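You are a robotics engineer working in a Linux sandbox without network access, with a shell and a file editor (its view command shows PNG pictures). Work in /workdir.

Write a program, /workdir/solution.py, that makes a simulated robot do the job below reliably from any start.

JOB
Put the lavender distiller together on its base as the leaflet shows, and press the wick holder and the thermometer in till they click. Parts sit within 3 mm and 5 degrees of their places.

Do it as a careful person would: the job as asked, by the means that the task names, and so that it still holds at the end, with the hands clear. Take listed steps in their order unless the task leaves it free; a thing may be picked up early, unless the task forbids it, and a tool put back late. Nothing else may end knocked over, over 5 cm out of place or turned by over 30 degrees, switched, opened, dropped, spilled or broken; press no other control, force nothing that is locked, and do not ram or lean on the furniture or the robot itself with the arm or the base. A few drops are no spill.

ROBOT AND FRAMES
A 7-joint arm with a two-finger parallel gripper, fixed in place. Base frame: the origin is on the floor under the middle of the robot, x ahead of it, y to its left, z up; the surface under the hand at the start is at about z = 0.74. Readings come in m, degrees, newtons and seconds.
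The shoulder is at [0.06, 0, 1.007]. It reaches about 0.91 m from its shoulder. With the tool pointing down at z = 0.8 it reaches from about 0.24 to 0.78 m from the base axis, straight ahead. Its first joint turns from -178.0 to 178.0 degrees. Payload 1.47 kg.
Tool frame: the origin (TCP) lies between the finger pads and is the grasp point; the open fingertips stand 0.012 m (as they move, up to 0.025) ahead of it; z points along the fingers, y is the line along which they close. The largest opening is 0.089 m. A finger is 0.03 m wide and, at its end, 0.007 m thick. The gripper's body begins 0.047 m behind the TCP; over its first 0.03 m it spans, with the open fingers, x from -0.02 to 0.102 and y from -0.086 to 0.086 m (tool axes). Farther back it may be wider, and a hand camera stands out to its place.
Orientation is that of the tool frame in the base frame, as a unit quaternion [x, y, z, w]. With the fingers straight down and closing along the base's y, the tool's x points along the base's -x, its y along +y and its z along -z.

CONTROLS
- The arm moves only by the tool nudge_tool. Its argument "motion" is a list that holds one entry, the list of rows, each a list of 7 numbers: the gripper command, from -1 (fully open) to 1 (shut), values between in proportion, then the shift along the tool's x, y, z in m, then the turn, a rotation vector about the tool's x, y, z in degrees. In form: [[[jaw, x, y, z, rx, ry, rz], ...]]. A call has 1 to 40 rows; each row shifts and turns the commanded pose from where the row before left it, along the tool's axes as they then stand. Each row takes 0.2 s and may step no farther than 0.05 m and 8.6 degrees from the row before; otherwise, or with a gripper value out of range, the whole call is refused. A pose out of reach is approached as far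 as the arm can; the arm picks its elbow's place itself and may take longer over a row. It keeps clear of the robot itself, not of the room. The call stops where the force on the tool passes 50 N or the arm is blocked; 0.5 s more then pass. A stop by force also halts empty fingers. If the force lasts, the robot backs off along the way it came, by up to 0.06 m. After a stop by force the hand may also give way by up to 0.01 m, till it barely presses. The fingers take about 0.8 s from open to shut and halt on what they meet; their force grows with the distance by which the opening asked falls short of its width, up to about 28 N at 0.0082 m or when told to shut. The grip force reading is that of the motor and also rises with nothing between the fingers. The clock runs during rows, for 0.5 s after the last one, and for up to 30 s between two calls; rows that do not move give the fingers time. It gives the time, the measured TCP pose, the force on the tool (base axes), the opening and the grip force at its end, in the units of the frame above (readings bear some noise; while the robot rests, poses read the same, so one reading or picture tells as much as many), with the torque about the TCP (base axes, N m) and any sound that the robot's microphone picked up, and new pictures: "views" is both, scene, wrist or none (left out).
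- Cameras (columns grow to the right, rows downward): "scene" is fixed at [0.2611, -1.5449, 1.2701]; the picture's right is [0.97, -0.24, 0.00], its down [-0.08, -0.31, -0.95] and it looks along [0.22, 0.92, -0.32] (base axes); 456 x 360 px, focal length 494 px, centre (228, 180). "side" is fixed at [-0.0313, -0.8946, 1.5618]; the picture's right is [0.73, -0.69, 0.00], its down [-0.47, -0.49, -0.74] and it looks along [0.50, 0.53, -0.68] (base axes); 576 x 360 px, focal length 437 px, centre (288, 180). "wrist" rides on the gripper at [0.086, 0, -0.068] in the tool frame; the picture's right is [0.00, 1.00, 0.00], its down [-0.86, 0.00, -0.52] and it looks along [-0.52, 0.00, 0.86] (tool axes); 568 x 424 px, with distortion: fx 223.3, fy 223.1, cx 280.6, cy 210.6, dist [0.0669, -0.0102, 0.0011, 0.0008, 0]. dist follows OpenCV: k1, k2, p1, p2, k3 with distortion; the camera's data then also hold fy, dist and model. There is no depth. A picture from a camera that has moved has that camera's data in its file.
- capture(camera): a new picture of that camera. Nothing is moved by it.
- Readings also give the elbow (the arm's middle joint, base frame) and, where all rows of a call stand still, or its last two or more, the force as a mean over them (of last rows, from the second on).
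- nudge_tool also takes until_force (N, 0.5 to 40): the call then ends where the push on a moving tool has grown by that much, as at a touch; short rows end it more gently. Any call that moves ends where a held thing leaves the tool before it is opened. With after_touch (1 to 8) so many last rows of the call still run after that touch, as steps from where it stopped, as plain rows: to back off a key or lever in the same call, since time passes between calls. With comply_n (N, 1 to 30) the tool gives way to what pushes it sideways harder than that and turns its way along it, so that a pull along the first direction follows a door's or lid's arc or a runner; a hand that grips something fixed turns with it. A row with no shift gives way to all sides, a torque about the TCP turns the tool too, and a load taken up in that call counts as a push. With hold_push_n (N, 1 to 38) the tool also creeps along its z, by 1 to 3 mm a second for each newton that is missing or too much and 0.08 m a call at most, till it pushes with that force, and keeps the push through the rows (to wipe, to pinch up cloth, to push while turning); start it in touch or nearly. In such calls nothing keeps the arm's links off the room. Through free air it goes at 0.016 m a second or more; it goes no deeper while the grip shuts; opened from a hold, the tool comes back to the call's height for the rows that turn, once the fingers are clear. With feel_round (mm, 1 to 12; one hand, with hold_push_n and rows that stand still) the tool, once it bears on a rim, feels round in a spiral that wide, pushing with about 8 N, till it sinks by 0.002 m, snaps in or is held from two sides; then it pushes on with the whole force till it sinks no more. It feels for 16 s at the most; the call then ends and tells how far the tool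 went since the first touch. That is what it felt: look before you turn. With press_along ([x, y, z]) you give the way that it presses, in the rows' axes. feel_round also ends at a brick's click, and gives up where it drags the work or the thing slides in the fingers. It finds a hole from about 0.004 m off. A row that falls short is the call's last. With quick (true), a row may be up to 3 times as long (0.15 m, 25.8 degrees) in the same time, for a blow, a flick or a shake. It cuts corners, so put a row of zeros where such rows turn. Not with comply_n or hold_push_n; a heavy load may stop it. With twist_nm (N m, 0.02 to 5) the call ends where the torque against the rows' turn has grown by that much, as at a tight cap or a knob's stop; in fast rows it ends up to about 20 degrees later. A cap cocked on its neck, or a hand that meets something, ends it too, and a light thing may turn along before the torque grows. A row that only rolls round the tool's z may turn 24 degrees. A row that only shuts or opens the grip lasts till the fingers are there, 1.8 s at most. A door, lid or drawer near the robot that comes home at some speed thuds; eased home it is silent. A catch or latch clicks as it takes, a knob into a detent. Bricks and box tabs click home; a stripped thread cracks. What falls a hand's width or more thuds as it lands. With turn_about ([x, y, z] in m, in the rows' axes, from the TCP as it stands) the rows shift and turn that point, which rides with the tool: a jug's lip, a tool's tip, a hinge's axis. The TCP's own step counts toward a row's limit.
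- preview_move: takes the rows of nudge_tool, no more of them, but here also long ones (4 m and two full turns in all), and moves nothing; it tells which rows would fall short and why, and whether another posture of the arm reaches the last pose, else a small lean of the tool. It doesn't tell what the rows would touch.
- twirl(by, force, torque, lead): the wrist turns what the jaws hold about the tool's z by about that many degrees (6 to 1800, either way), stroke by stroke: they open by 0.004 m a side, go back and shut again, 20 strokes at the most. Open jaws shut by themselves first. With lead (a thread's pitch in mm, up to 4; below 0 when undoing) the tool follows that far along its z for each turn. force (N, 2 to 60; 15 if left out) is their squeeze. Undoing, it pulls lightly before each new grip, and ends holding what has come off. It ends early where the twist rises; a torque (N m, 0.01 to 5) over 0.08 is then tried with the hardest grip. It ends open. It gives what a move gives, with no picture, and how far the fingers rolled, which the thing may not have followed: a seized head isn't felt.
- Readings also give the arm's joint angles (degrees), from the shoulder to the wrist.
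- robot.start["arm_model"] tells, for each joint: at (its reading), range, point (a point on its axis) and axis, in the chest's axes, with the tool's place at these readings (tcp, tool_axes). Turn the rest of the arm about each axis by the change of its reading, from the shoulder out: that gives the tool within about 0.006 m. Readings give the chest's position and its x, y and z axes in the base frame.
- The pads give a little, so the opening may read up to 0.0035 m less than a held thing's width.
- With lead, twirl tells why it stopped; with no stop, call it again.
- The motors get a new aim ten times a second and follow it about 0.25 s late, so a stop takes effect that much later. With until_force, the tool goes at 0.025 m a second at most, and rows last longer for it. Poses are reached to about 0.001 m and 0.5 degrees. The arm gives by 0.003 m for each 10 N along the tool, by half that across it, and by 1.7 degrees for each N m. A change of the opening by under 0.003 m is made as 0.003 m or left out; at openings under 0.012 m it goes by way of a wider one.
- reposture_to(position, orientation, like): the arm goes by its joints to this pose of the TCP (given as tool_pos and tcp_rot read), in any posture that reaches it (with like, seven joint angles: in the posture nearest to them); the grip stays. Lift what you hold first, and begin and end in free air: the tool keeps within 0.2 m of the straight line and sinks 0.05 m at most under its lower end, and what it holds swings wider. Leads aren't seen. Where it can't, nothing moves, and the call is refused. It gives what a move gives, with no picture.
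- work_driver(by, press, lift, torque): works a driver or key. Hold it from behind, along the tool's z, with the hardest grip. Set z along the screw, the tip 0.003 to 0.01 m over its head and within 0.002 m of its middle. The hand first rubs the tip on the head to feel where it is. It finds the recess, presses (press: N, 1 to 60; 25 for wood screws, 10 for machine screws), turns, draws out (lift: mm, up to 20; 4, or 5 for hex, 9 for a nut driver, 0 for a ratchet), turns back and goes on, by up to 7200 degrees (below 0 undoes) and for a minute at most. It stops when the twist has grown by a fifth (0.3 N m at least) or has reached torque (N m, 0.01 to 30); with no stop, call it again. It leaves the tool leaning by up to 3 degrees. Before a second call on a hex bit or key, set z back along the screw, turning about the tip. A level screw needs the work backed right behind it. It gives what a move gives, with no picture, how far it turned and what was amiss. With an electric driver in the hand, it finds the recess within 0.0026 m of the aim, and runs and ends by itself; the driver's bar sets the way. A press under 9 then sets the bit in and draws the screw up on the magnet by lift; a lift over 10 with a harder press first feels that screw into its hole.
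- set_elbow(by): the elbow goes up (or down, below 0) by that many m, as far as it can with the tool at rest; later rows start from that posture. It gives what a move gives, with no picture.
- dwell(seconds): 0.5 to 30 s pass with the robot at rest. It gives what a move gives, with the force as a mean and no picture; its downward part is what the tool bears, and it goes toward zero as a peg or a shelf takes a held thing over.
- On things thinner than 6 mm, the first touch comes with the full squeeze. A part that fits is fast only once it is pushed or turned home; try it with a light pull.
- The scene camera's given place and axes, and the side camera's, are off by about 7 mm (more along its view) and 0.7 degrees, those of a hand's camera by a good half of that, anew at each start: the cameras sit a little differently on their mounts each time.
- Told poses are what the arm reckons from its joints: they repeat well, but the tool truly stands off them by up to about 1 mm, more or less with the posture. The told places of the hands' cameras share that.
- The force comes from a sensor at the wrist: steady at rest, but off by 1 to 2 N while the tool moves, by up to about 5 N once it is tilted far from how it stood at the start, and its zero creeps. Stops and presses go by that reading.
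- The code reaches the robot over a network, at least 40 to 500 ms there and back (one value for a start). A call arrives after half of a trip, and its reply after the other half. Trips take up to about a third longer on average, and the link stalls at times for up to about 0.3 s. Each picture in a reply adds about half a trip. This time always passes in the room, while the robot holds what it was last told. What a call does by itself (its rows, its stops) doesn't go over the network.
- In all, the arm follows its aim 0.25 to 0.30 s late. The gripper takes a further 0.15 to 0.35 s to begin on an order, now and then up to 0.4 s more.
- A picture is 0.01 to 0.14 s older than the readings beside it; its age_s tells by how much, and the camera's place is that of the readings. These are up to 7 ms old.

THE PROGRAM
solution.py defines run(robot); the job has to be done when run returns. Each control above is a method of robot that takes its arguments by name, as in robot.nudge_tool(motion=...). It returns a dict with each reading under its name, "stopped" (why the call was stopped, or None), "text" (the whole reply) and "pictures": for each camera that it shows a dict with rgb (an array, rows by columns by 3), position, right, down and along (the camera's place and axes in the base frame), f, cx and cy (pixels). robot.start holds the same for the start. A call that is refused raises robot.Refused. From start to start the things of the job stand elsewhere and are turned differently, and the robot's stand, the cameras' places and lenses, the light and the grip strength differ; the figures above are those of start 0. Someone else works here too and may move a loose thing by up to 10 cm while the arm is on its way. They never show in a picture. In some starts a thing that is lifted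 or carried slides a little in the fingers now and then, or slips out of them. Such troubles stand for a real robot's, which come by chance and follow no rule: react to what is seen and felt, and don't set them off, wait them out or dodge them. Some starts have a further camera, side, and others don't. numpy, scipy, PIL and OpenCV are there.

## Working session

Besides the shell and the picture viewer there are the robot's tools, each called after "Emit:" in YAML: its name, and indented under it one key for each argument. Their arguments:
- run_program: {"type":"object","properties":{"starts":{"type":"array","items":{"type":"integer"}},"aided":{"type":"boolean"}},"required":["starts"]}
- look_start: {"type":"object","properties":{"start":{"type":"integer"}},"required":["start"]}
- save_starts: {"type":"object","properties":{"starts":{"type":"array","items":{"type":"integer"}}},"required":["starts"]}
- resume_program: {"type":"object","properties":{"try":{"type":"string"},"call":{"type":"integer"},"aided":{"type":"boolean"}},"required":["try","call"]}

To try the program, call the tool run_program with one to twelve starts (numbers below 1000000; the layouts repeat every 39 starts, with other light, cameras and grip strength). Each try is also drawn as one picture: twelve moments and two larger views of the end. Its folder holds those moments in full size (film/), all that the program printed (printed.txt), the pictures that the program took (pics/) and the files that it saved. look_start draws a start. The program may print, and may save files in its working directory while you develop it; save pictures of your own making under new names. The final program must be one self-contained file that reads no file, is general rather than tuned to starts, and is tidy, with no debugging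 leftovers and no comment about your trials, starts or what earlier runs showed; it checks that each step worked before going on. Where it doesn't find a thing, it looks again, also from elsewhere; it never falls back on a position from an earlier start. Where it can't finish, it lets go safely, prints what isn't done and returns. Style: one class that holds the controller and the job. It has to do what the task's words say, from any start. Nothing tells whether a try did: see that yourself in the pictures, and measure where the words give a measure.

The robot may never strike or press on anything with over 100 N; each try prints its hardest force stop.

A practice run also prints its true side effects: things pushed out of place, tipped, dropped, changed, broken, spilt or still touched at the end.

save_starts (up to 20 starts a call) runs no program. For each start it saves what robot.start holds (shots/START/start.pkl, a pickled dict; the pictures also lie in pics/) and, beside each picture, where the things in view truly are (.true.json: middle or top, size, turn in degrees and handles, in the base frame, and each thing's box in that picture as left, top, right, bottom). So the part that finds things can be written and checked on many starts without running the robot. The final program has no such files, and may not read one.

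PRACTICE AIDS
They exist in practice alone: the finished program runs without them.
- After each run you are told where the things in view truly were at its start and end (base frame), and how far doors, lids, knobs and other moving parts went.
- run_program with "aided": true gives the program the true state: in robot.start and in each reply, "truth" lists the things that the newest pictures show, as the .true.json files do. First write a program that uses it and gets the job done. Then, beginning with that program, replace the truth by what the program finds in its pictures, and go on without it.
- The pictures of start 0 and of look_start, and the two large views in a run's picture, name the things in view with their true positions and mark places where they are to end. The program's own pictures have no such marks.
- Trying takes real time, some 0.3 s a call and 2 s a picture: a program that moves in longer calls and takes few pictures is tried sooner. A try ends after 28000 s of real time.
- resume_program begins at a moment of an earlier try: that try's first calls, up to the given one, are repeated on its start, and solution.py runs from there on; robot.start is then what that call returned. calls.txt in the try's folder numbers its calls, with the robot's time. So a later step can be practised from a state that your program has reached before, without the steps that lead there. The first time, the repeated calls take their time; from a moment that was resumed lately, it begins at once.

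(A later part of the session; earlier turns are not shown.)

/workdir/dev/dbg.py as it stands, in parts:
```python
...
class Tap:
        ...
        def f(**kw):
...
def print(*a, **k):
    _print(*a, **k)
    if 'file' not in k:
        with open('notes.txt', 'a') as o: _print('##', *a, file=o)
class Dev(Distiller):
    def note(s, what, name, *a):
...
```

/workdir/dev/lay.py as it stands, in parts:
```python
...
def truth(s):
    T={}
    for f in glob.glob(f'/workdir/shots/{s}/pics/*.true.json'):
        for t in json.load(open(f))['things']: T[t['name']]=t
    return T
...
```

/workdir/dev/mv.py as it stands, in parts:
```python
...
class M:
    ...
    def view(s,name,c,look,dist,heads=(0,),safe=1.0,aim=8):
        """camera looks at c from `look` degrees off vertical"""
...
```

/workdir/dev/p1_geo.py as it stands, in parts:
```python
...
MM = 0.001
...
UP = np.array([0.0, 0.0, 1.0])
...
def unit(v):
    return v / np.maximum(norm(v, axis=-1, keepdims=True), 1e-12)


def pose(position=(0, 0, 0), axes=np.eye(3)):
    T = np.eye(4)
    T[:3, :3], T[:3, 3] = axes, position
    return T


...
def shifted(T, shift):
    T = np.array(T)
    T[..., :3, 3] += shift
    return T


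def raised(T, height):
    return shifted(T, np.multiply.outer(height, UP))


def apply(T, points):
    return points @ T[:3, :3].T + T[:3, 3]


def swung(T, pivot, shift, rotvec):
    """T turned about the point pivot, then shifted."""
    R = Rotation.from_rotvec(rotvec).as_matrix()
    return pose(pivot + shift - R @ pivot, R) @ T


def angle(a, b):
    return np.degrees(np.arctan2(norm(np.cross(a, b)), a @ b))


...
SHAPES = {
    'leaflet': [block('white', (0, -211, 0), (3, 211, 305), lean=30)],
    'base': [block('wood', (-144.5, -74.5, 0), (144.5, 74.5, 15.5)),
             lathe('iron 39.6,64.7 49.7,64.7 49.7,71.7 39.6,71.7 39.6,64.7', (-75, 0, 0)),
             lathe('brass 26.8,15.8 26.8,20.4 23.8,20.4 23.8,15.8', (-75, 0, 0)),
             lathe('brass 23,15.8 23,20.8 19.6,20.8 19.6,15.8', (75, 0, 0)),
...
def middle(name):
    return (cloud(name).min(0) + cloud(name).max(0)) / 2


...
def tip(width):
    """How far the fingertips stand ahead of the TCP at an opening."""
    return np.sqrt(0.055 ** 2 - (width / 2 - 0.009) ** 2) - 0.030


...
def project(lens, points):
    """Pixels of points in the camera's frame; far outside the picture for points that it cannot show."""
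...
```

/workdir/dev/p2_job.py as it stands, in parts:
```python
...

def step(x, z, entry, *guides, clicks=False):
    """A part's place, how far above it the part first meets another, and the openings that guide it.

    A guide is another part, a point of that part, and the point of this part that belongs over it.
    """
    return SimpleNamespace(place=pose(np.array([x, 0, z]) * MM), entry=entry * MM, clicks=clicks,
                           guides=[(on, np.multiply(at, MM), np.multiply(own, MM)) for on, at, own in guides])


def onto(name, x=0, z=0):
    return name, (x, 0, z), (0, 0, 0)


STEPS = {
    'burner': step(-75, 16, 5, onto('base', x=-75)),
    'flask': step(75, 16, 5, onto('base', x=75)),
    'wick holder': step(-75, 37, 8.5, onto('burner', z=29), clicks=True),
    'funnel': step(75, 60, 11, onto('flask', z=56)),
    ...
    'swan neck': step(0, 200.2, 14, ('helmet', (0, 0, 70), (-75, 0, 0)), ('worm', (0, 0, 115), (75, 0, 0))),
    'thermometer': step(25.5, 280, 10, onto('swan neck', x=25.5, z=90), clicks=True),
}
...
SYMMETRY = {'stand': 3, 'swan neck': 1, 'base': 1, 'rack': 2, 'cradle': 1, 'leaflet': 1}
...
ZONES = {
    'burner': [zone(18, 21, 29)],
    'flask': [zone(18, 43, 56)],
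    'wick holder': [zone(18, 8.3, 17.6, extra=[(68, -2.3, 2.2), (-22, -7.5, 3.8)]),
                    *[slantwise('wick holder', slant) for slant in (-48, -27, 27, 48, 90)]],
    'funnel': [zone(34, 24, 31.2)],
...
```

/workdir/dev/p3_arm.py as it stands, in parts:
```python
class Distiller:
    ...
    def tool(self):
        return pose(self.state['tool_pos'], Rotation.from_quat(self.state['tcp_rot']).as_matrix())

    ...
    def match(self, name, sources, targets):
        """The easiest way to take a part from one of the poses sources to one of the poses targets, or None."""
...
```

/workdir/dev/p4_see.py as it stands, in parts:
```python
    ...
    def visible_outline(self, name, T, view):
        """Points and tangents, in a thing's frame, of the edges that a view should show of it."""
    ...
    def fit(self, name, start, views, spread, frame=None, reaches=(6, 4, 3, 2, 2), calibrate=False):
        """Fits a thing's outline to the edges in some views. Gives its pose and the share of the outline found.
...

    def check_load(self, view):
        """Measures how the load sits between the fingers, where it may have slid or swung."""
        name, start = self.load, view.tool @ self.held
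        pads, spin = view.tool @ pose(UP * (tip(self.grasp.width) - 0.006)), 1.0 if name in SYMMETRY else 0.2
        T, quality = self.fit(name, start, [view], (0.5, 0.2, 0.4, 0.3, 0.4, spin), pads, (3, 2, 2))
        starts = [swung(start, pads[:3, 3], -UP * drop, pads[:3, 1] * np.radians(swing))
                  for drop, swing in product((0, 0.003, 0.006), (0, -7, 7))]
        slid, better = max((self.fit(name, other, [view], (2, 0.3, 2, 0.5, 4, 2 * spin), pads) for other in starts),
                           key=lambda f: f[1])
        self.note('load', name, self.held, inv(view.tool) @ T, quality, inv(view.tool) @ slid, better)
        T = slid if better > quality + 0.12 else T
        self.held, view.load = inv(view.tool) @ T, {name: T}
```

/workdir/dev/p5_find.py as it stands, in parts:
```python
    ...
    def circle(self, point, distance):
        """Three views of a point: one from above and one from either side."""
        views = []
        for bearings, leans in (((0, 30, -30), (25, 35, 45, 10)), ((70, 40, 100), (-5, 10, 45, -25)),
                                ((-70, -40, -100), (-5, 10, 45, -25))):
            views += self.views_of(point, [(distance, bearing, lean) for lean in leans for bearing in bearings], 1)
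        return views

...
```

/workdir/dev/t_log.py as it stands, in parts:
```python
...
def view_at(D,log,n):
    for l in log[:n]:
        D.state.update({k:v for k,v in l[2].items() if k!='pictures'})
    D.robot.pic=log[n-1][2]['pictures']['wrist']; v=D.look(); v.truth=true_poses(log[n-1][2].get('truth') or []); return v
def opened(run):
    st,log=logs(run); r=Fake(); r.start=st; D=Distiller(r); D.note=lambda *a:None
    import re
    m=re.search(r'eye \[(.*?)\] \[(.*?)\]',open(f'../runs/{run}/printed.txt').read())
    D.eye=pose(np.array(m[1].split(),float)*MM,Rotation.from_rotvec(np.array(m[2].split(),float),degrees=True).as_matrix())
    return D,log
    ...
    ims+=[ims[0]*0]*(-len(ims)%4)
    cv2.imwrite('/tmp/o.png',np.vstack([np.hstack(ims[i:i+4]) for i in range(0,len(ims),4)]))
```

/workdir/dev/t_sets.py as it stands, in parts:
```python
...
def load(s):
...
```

```bash
cd /workdir/dev && export OMP_NUM_THREADS=1 && cat > /tmp/q.py <<'E'
import pickle,sys
st,log=pickle.load(open('../runs/013_start22/log.pkl','rb'))
log=[l for l in log if not isinstance(l[2],str)]
for n in list(range(181,200))+[233]:
    name,kw,r=log[n-1]
    t=[t for t in r.get('truth') or [] if t['name'] in('wick holder','spirit burner')]
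    print(n,name,r.get('tool_pos'),r.get('grasp_force'),[(x['name'][:4],x['centre'],x['tilt'],x.get('foot_top_z')) for x in t])
print(log[191][2]['text']); print(log[192][2]['text'])
E
python3 /tmp/q.py; ls ../runs/011_start0; grep -i -n "wick\|thermo" ../runs/011_start0/printed.txt | head -30; cat t_sets.py
```

```text
181 capture None None [('spir', [0.577, -0.124, 0.77], 0, [0.756, 0.785]), ('wick', [0.363, 0.473, 0.751], 0, [0.74, 0.763])]
182 nudge_tool [0.363, 0.4729, 0.7942] 0.1 [('spir', [0.577, -0.124, 0.77], 0, [0.756, 0.785]), ('wick', [0.363, 0.473, 0.751], 0, [0.74, 0.763])]
183 capture None None [('spir', [0.577, -0.124, 0.77], 0, [0.756, 0.785]), ('wick', [0.363, 0.473, 0.751], 0, [0.74, 0.763])]
184 nudge_tool [0.3628, 0.4732, 0.7726] 0.0 [('spir', [0.577, -0.124, 0.77], 0, [0.756, 0.785]), ('wick', [0.363, 0.473, 0.751], 0, [0.74, 0.763])]
185 nudge_tool [0.3628, 0.4731, 0.7724] 28.5 [('spir', [0.577, -0.124, 0.77], 0, [0.756, 0.785]), ('wick', [0.363, 0.474, 0.752], 1, [0.74, 0.763])]
186 nudge_tool [0.363, 0.4728, 0.9038] 28.0 [('spir', [0.577, -0.124, 0.77], 0, [0.756, 0.785]), ('wick', [0.363, 0.473, 0.883], 1, [0.871, 0.895])]
187 capture None None [('spir', [0.577, -0.124, 0.77], 0, [0.756, 0.785]), ('wick', [0.363, 0.473, 0.884], 1, [0.872, 0.895])]
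188 reposture_to [0.5665, 0.2049, 0.9039] 27.6 [('spir', [0.577, -0.124, 0.77], 0, [0.756, 0.785]), ('wick', [0.567, 0.205, 0.883], 0, [0.871, 0.895])]
189 reposture_to [0.5758, -0.124, 0.9042] 28.7 [('spir', [0.577, -0.124, 0.77], 0, [0.756, 0.785]), ('wick', [0.576, -0.124, 0.883], 1, [0.872, 0.895])]
190 capture None None [('spir', [0.577, -0.124, 0.77], 0, [0.756, 0.785]), ('wick', [0.576, -0.123, 0.883], 1, [0.871, 0.895])]
191 nudge_tool [0.5758, -0.1239, 0.8216] 28.1 [('spir', [0.577, -0.124, 0.77], 0, [0.756, 0.785]), ('wick', [0.576, -0.124, 0.801], 0, [0.789, 0.813])]
192 nudge_tool [0.5763, -0.124, 0.8107] 27.6 [('spir', [0.577, -0.124, 0.77], 0, [0.756, 0.785]), ('wick', [0.577, -0.124, 0.79], 0, [0.778, 0.801])]
193 nudge_tool [0.5787, -0.1247, 0.8086] 27.6 [('spir', [0.578, -0.124, 0.77], 0, [0.756, 0.785]), ('wick', [0.579, -0.124, 0.79], 2, [0.778, 0.802])]
194 nudge_tool [0.579, -0.125, 0.8085] 27.8 [('spir', [0.579, -0.125, 0.77], 0, [0.756, 0.785]), ('wick', [0.579, -0.125, 0.79], 2, [0.778, 0.802])]
195 nudge_tool [0.5797, -0.1251, 0.8082] 27.8 [('spir', [0.579, -0.125, 0.77], 0, [0.756, 0.785]), ('wick', [0.579, -0.125, 0.79], 3, [0.778, 0.802])]
196 nudge_tool [0.579, -0.1242, 0.811] 28.2 [('spir', [0.578, -0.124, 0.77], 0, [0.756, 0.785]), ('wick', [0.579, -0.124, 0.793], 3, [0.781, 0.805])]
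197 capture None None [('spir', [0.578, -0.124, 0.77], 0, [0.756, 0.785]), ('wick', [0.579, -0.124, 0.793], 3, [0.781, 0.805])]
198 nudge_tool [0.5771, -0.124, 0.8111] 28.6 [('spir', [0.577, -0.124, 0.771], 2, [0.756, 0.787]), ('wick', [0.577, -0.124, 0.793], 3, [0.781, 0.805])]
199 nudge_tool [0.5776, -0.1244, 0.8084] 27.8 [('spir', [0.577, -0.124, 0.771], 0, [0.756, 0.785]), ('wick', [0.577, -0.124, 0.791], 3, [0.778, 0.803])]
233 capture None None [('spir', [0.578, -0.124, 0.77], 0, [0.756, 0.785]), ('wick', [0.578, -0.124, 0.794], 4, [0.782, 0.806])]
time: 366.2
tool_pos: [0.5763, -0.124, 0.8107]
tcp_rot: [0.969, -0.248, 0.0, 0.002]
ft_force: [0.4, -0.3, 0.6]
moment: [0.01, 0.05, 0.0]
gripper_width: 0.0181
grasp_force: 27.6
joint angles: [-12.3, 23.5, -1.2, 113.5, 0.4, 43.2, 15.0]
elbow: [0.2208, -0.0359, 1.255]
joints allow a turn about the tool's z of: [200.0, -230.0]
chest position: [-0.0, -0.0001, 1.007]
chest axes: [[1.0, 0.0, 0.0], [0.0, 1.0, 0.0], [0.0, 0.0, 1.0]]
stopped in row 11: the force on the tool changed by as much as was asked; the commanded pose now lies on the row's line, as far along as the tool got
time: 369.4
tool_pos: [0.5787, -0.1247, 0.8086]
tcp_rot: [0.969, -0.249, 0.004, 0.002]
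ft_force: [-0.2, 0.0, 1.9]
moment: [-0.01, 0.03, 0.0]
gripper_width: 0.0181
grasp_force: 27.6
joint angles: [-12.3, 23.8, -1.2, 113.5, 0.4, 42.2, 15.1]
elbow: [0.2221, -0.036, 1.2542]
joints allow a turn about the tool's z of: [200.0, -230.0]
chest position: [-0.0, -0.0001, 1.007]
chest axes: [[1.0, 0.0, 0.0], [0.0, 1.0, 0.0], [0.0, 0.0, 1.0]]
stopped in row 12: the force on the tool changed by as much as was asked; the commanded pose now lies on the row's line, as far along as the tool got
calls.txt
film
film.png
log.pkl
notes.txt
pics
printed.txt
solution.py
trace.txt
import sys,pickle,time,glob
for f in ('p1_geo.py','p2_job.py','p3_arm.py'): src=open(f).read(); exec(src) if f!='p3_arm.py' else None
import os
parts=['p3_arm.py','p4_see.py']+(['p5_find.py'] if os.path.exists('p5_find.py') else [])+['p6_do.py']
exec(''.join(open(f).read() for f in parts)); exec(open('t_truth.py').read())
from lay import truth
SETS={1:'009',4:'009',8:'009',12:'010',16:'010',19:'010',22:'010',38:'010'}
WORM={1:43,22:5,35:10}
class Fake:
    Refused=Exception
    def capture(s,camera): return dict(pictures={'wrist':s.pic},stopped=None)
def load(s):
    d=pickle.load(open(f'../shots/{s}/start.pkl','rb')); r=Fake(); r.start=d; D=Distiller(r); D.note=lambda *a:None
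    S=pickle.load(open(f'../runs/{SETS[s]}_start{s}/shots.pkl','rb')); views=[]; th=dict(truth(s))
    for x in S:
        r.pic=x['pic']; D.state['tool_pos']=x['p']; D.state['tcp_rot']=Rotation.from_matrix(x['R']).as_quat(); v=D.look(); v.rgb=x['pic']['rgb']; views.append(v)
        th.update({t['name']:t for t in x['truth']})
    at=with_fixtures(true_poses(th.values()))
    if s in WORM:
        T=turn('z',WORM[s])@turn('y',90); T[:3,3]=np.array(th['copper worm']['centre'])-T[:3,:3]@[0,0,.0575]; at['worm']=T
    if s==38:
        T=turn('z',45)@turn('y',63); T[:3,3]=np.array(th['small funnel']['centre'])-T[:3,:3]@[0,0,.0156]; at['funnel']=T
    return D,views,at
```

```bash
cd /workdir/dev && export OMP_NUM_THREADS=1 && cat > /tmp/q.py <<'E'
import pickle,sys
st,log=pickle.load(open('../runs/011_start0/log.pkl','rb'))
log=[l for l in log if not isinstance(l[2],str)]
hs=[i for i,l in enumerate(log) if l[2].get('heard')]
print(hs)
for h,nm in zip(hs,(('wick holder','spirit burner'),('thermometer','swan neck'))):
  for n in range(h-6,h+5):
    name,kw,r=log[n]
    t=[t for t in r.get('truth') or [] if t['name'] in nm]
    print(n+1,name,kw.get('until_force'),kw.get('hold_push_n'),r.get('tool_pos'),r.get('gripper_width'),r.get('ft_force'),r.get('heard'),[(x['name'][:4],x['centre'],x['tilt'],x.get('foot_top_z')) for x in t], (r.get('stopped') or '')[:20])
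print([t for t in log[-1][2]['truth'] if t['name'] in ('wick holder','spirit burner')])
E
python3 /tmp/q.py
```

```text
[161, 599]
156 nudge_tool 5 None [0.5293, -0.0867, 0.8255] 0.018 [-0.1, 0.1, -0.7] None [('spir', [0.529, -0.087, 0.77], 0, [0.756, 0.785]), ('wick', [0.53, -0.088, 0.803], 3, [0.791, 0.815])] 
157 nudge_tool 5 None [0.5295, -0.0868, 0.8264] 0.018 [0.0, 0.0, -1.0] None [('spir', [0.529, -0.087, 0.77], 0, [0.756, 0.785]), ('wick', [0.53, -0.088, 0.804], 2, [0.792, 0.816])] 
158 nudge_tool 5 None [0.5293, -0.087, 0.8255] 0.018 [-0.1, 0.3, -1.1] None [('spir', [0.529, -0.087, 0.77], 0, [0.756, 0.785]), ('wick', [0.53, -0.088, 0.803], 2, [0.791, 0.815])] 
159 nudge_tool 3.5 None [0.5295, -0.0867, 0.8159] 0.018 [-0.4, 0.2, -0.9] None [('spir', [0.531, -0.087, 0.771], 0, [0.756, 0.785]), ('wick', [0.53, -0.087, 0.793], 3, [0.781, 0.805])] stopped in row 11: t
160 nudge_tool 10 None [0.5302, -0.0867, 0.8126] 0.018 [-0.5, 0.2, -0.3] None [('spir', [0.531, -0.087, 0.77], 0, [0.756, 0.785]), ('wick', [0.531, -0.087, 0.79], 1, [0.778, 0.801])] stopped in row 10: t
161 nudge_tool 18 None [0.5305, -0.0866, 0.8125] 0.018 [-0.7, 0.1, 1.1] None [('spir', [0.531, -0.087, 0.77], 0, [0.756, 0.785]), ('wick', [0.531, -0.087, 0.79], 1, [0.778, 0.802])] stopped in row 11: t
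162 nudge_tool 26 None [0.5301, -0.0866, 0.8083] 0.018 [-0.1, 0.0, 0.5] snap [('spir', [0.53, -0.087, 0.771], 0, [0.756, 0.785]), ('wick', [0.53, -0.087, 0.789], 0, [0.777, 0.8])] stopped in row 19: t
163 nudge_tool 35 None [0.5303, -0.0865, 0.808] 0.018 [-0.3, 0.2, 1.4] None [('spir', [0.53, -0.087, 0.771], 0, [0.756, 0.785]), ('wick', [0.53, -0.087, 0.789], 0, [0.777, 0.8])] stopped in row 20: t
164 nudge_tool None None [0.5295, -0.0866, 0.8079] 0.0236 [0.1, 0.3, -0.5] None [('spir', [0.53, -0.086, 0.77], 0, [0.756, 0.785]), ('wick', [0.53, -0.086, 0.789], 0, [0.777, 0.8])] 
165 nudge_tool None None [0.5294, -0.0867, 0.8299] 0.0236 [0.5, 0.2, -1.1] None [('spir', [0.53, -0.086, 0.77], 0, [0.756, 0.785]), ('wick', [0.53, -0.086, 0.789], 0, [0.777, 0.8])] 
166 capture None None None None None None [('spir', [0.53, -0.086, 0.77], 0, [0.756, 0.785]), ('wick', [0.53, -0.086, 0.789], 0, [0.777, 0.8])] 
594 nudge_tool 4 None [0.6251, -0.1155, 1.0878] 0.0124 [-0.4, 0.3, -1.5] None [('swan', [0.602, -0.109, 0.994], 0, [0.94, 1.048]), ('ther', [0.626, -0.116, 1.058], 3, [1.032, 1.084])] 
595 nudge_tool 4 None [0.6256, -0.1144, 1.087] 0.0124 [-0.5, 0.3, -1.2] None [('swan', [0.602, -0.109, 0.994], 0, [0.94, 1.048]), ('ther', [0.626, -0.115, 1.058], 2, [1.031, 1.084])] 
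596 nudge_tool 4 None [0.6257, -0.1145, 1.0872] 0.0124 [-0.8, 0.5, -1.3] None [('swan', [0.602, -0.109, 0.994], 0, [0.94, 1.048]), ('ther', [0.627, -0.115, 1.058], 3, [1.031, 1.084])] 
597 nudge_tool 4 None [0.6251, -0.1155, 1.0883] 0.0124 [-0.9, 0.4, -1.4] None [('swan', [0.602, -0.109, 0.994], 0, [0.94, 1.048]), ('ther', [0.626, -0.116, 1.059], 3, [1.032, 1.085])] 
598 nudge_tool 3.5 None [0.6254, -0.1148, 1.0831] 0.0124 [-1.0, 0.2, -0.4] None [('swan', [0.603, -0.109, 0.994], 1, [0.94, 1.048]), ('ther', [0.626, -0.115, 1.053], 2, [1.027, 1.08])] stopped in row 8: th
599 nudge_tool 10 None [0.625, -0.1144, 1.0797] 0.0124 [-1.2, 0.4, -0.4] None [('swan', [0.603, -0.109, 0.994], 1, [0.94, 1.048]), ('ther', [0.626, -0.115, 1.05], 2, [1.024, 1.076])] stopped in row 13: t
600 nudge_tool 18 None [0.6258, -0.1151, 1.0756] 0.0124 [-1.1, 0.5, -0.3] snap [('swan', [0.603, -0.109, 0.994], 0, [0.94, 1.048]), ('ther', [0.626, -0.116, 1.046], 1, [1.02, 1.072])] stopped in row 20: t
601 nudge_tool 26 None [0.6267, -0.1153, 1.0753] 0.0124 [-5.3, 1.4, 24.8] None [('swan', [0.604, -0.109, 0.994], 0, [0.94, 1.048]), ('ther', [0.628, -0.116, 1.046], 0, [1.02, 1.072])] 
602 nudge_tool 35 None [0.6281, -0.1156, 1.0688] 0.0124 [-5.3, 1.2, 40.8] None [('swan', [0.604, -0.109, 0.994], 1, [0.94, 1.047]), ('ther', [0.628, -0.116, 1.046], 2, [1.019, 1.072])] 
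603 nudge_tool None None [0.6252, -0.1146, 1.0329] 0.018 [-0.4, 0.4, -1.2] None [('swan', [0.603, -0.109, 0.994], 0, [0.94, 1.048]), ('ther', [0.627, -0.116, 1.046], 1, [1.02, 1.072])] 
604 nudge_tool None None [0.6252, -0.1145, 1.0636] 0.018 [-0.5, 0.3, -1.2] None [('swan', [0.603, -0.109, 0.994], 0, [0.94, 1.048]), ('ther', [0.627, -0.116, 1.046], 1, [1.02, 1.072])] 
[{'name': 'spirit burner', 'centre': [0.53, -0.086, 0.77], 'size': [0.044, 0.044, 0.029], 'yaw': -122.0, 'tilt': 0, 'foot_top_z': [0.756, 0.785]}, {'name': 'wick holder', 'centre': [0.53, -0.086, 0.789], 'size': [0.018, 0.018, 0.023], 'yaw': 95.0, 'tilt': 0, 'foot_top_z': [0.777, 0.8]}]
```

```bash
cd /workdir/dev
python3 - <<'E'
import re
def sub(f,a,b,n=1):
    s=open(f).read(); assert s.count(a)>=1,(f,a); open(f,'w').write(s.replace(a,b) if n==0 else s.replace(a,b,n))
# --- job table
sub('p2_job.py','''def step(x, z, entry, *guides, clicks=False):''','''def step(x, z, entry, *guides, click=None):''')
sub('p2_job.py','''entry=entry * MM, clicks=clicks,''','''entry=entry * MM, click=click,''')
sub('p2_job.py','''STEPS = {''','''def snap_fit(pushes, face, gap):
    """The pushes (N) that a part takes while held, and the face and the gap for the fingertips to press it by."""
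    return SimpleNamespace(pushes=pushes, face=face * MM, gap=gap * MM)


STEPS = {''')
sub('p2_job.py',"onto('burner', z=29), clicks=True)","onto('burner', z=29), click=snap_fit((10,), 17.6, 10))")
sub('p2_job.py',"onto('swan neck', x=25.5, z=90), clicks=True)","onto('swan neck', x=25.5, z=90), click=snap_fit((10, 18, 26), 51.5, 0))")
# --- load check
s=open('p4_see.py').read()
i=s.index('    def check_load')
s=s[:i]+'''    def check_load(self, view):
        """Measures how the load sits between the fingers, where it may have slid down or swung."""
        name, start, closing = self.load, view.tool @ self.held, view.tool[:3, 1]
        level, pads = unit(np.cross(closing, UP)), apply(view.tool, UP * (tip(self.grasp.width) - 0.006))
        frame = pose(pads, np.column_stack([level, closing, np.cross(level, closing)]))
        spin, hangs = 1.0 if name in SYMMETRY else 0.2, start[2, 2] > 0.97 and name != 'swan neck'
        T, quality = self.fit(name, start, [view], (0.4, 0.2, 0.6, 0.3, 0.4, spin), frame, (3, 2, 2))
        starts = [swung(start, pads, -frame[:3, 2] * drop, closing * np.radians(swing))
                  for drop, swing in product((-0.002, 0.002, 0.005, 0.008), (0,) if hangs else (0, -7, 7))]
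        spread = (0.4, 0.2, 1.5, 0.3, 0.6 if hangs else 3, 2 * spin)
        slid, better = max((self.fit(name, other, [view], spread, frame, (4, 3, 2, 2)) for other in starts),
                           key=lambda f: f[1])
        self.note('load', name, self.held, inv(view.tool) @ T, quality, inv(view.tool) @ slid, better)
        T = slid if better > quality + 0.12 else T
        self.held, view.load = inv(view.tool) @ T, {name: T}
'''
open('p4_see.py','w').write(s)
E
cat > t_load.py <<'E'
exec(open('t_log.py').read().split("if __name__")[0])
import re
# replay check_load on logged pictures; nominal pose = truth + offset carried over from grasp
for run in sys.argv[1:]:
    D,log=opened(run)
    for line in open(f'../runs/{run}/notes.txt'):
        m=re.match(r'(\d+) load (.*?) moved',line)
        if not m or int(m[1])>int(os.environ.get('N',400)): continue
        n,name=int(m[1]),m[2]; v=view_at(D,log,n)
        tr=v.truth.get(name)
        if tr is None or tr[2,2]<.9: continue
        w=D.state['gripper_width']; D.load=name; D.grasp=SimpleNamespace(width=ZONES[name][0].width); D.at={}
        T=pose(tr[:3,3]+[-.001,0,-.001])
        H=inv(v.tool)@T
        if name not in('bucket','stand','swan neck'): H[1,3]=0
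        res=[]
        for drop in (0,.003,.006):
            D.held=inv(v.tool)@raised(v.tool@H,drop); out=[]
            D.note=lambda *a: out.append(a)
            D.check_load(v); a=out[0]
            res.append('%s q%.2f/%.2f t%.0f'%(((v.tool@D.held-v.tool@H)[:3,3]*1e3),a[4],a[6],angle((v.tool@D.held)[:3,2],UP)))
        print(run[4:],n,name,' | '.join(res))
E
export OMP_NUM_THREADS=1; N=200 python3 t_load.py 013_start22 013_start7
```

```text
start22 71 burner [-0.4  0.1  0.5] q0.72/0.76 t0 | [-0.6  0.2  0.7] q0.47/0.75 t1 | [-0.6  0.2  0.7] q0.51/0.75 t1
start22 73 burner [-0.1 -0.1  0.1] q0.74/0.71 t0 | [-0.3 -0.1  0.2] q0.50/0.74 t0 | [-0.2 -0.1  0.2] q0.32/0.74 t0
start22 92 flask [-0.4  0.2  0.2] q0.82/0.83 t0 | [-0.1 -0.3  2.4] q0.77/0.79 t0 | [-0.3 -0.   1. ] q0.34/0.79 t0
start22 97 flask [-0.3  0.   0.2] q0.80/0.81 t0 | [ 0.3 -0.1  2.3] q0.78/0.81 t0 | [-0.2  0.   0.7] q0.28/0.81 t0
start22 152 wick holder [-0.  -0.1 -0.1] q0.56/0.37 t0 | [-0.  -0.1  0.4] q0.30/0.45 t0 | [-0.  -0.1  0.4] q0.20/0.45 t0
start22 187 wick holder [-0.   0.2 -0.5] q0.54/0.61 t0 | [-0.2 -0.1 -1.6] q0.23/0.61 t0 | [-0.2 -0.1 -1.6] q0.22/0.61 t0
start22 190 wick holder [-0.2  0.1  0. ] q0.51/0.47 t0 | [-0.1  0.   0.7] q0.36/0.54 t0 | [-0.1  0.   0.7] q0.15/0.53 t0
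start22 197 wick holder [-0.1  0.   0.1] q0.63/0.59 t0 | [-0.  -0.   0.4] q0.25/0.64 t0 | [-0.  -0.   0.4] q0.16/0.64 t0
start7 43 burner [-0.4 -0.2  1.5] q0.60/0.76 t1 | [-0.5 -0.1  1.5] q0.45/0.77 t1 | [-0.5 -0.1  1.5] q0.52/0.77 t1
start7 46 burner [-0.2 -0.1  0.6] q0.77/0.78 t0 | [-0.2 -0.1  1. ] q0.61/0.78 t0 | [-0.2 -0.1  1. ] q0.51/0.78 t0
start7 62 flask [0. 0. 0.] q0.00/0.00 t0 | [-0.  -0.1  3. ] q0.77/0.77 t0 | [ 0.2 -0.   5.9] q0.77/0.77 t0
start7 65 flask [ 0.  -0.1 -0. ] q0.66/0.58 t0 | [ 0.  -0.1  3. ] q0.65/0.58 t0 | [ 0.  -0.1  6. ] q0.64/0.58 t0
start7 116 column [-0.6 -0.1  1.1] q0.37/0.66 t0 | [-0.6 -0.2  1. ] q0.48/0.67 t0 | [-0.6 -0.2  1. ] q0.33/0.67 t0
start7 118 column [-0.6  0.1  1. ] q0.50/0.63 t0 | [-0.7  0.1  0.9] q0.40/0.65 t0 | [-0.6  0.1  0.9] q0.28/0.65 t0
start7 134 column [-0.4 -0.1  0.5] q0.64/0.64 t0 | [-0.4 -0.1  0.7] q0.48/0.66 t0 | [-0.4 -0.1  0.7] q0.34/0.66 t0
start7 136 column [-0.4  0.   0.6] q0.66/0.68 t0 | [-0.3  0.1  0.9] q0.48/0.69 t0 | [-0.3  0.1  0.9] q0.34/0.69 t0
start7 152 column [-0.3  0.2  1.6] q0.52/0.65 t0 | [-0.3  0.2  1.5] q0.46/0.65 t0 | [-0.3  0.2  1.5] q0.33/0.65 t0
start7 154 column [-0.3  0.1  0.9] q0.61/0.66 t0 | [-0.3  0.2  1.3] q0.47/0.66 t0 | [-0.3  0.2  1.3] q0.33/0.66 t0
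start7 170 column [-0.4 -0.2  0.4] q0.64/0.65 t0 | [-0.4 -0.2  0.6] q0.49/0.67 t0 | [-0.4 -0.2  0.6] q0.35/0.67 t0
start7 172 column [-0.3  0.4  0.6] q0.66/0.55 t0 | [-0.3  0.4  0.8] q0.37/0.68 t0 | [-0.3  0.4  0.8] q0.29/0.68 t0
start7 188 column [-0.3 -0.1  0.7] q0.63/0.67 t0 | [-0.3 -0.1  1. ] q0.50/0.67 t0 | [-0.3 -0.1  1. ] q0.37/0.67 t0
start7 190 column [-0.5  0.1  0.6] q0.64/0.67 t0 | [-0.5  0.2  0.9] q0.47/0.68 t0 | [-0.5  0.2  0.9] q0.36/0.68 t0
```

```bash
cd /workdir/dev && export OMP_NUM_THREADS=1 && cat > t_ov2.py <<'E'
exec(open('t_log.py').read().split("if __name__")[0])
# usage: name RUN:n ... ; overlays the outline at the true pose (centred between the fingers) ; all solids crisp if C=1
name=sys.argv[1]; ims=[]
if os.environ.get('C'):
    for s in SHAPES[name]: s.crisp=True
for a in sys.argv[2:]:
    run,ns=a.split(':'); D,log=opened(run)
    for n in map(int,ns.split(',')):
        v=view_at(D,log,n); tr=v.truth[name]; T=shifted(tr,[-.001,0,-.001]) if tr[2,2]<.9 or name in SYMMETRY else pose(tr[:3,3]+[-.001,0,-.001]); D.at={}
        T,q=D.fit(name,T,[v],(1,1,1,.5,.5,.5),None,(4,3,2,2))
        p,_=D.visible_outline(name,T,v); px=project(D.lens,apply(inv(v.told@D.eye)@T,p))
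        c=project(D.lens,apply(inv(v.told@D.eye)@T,middle(name))).astype(int); R=int(os.environ.get('R',80)); x0,y0=np.clip(c-R,0,D.lens.size-2*R)
        im=cv2.resize(v.picture['rgb'][y0:y0+2*R,x0:x0+2*R,::-1],(400,400),interpolation=cv2.INTER_CUBIC); im2=im.copy()
        for u in (px-[x0,y0]+.5)*200/R: cv2.circle(im2,tuple(u.astype(int)),1,(0,0,255),-1)
        cv2.putText(im,f'{run[4:]}:{n} q{q:.2f}',(4,14),0,.5,(0,0,255)); ims.append(np.vstack([im,im2]))
cv2.imwrite('/tmp/o.png',np.hstack(ims))
E
C=1 python3 t_ov2.py flask 013_start22:92,97 013_start7:62,65
```

```text
(no output)
```

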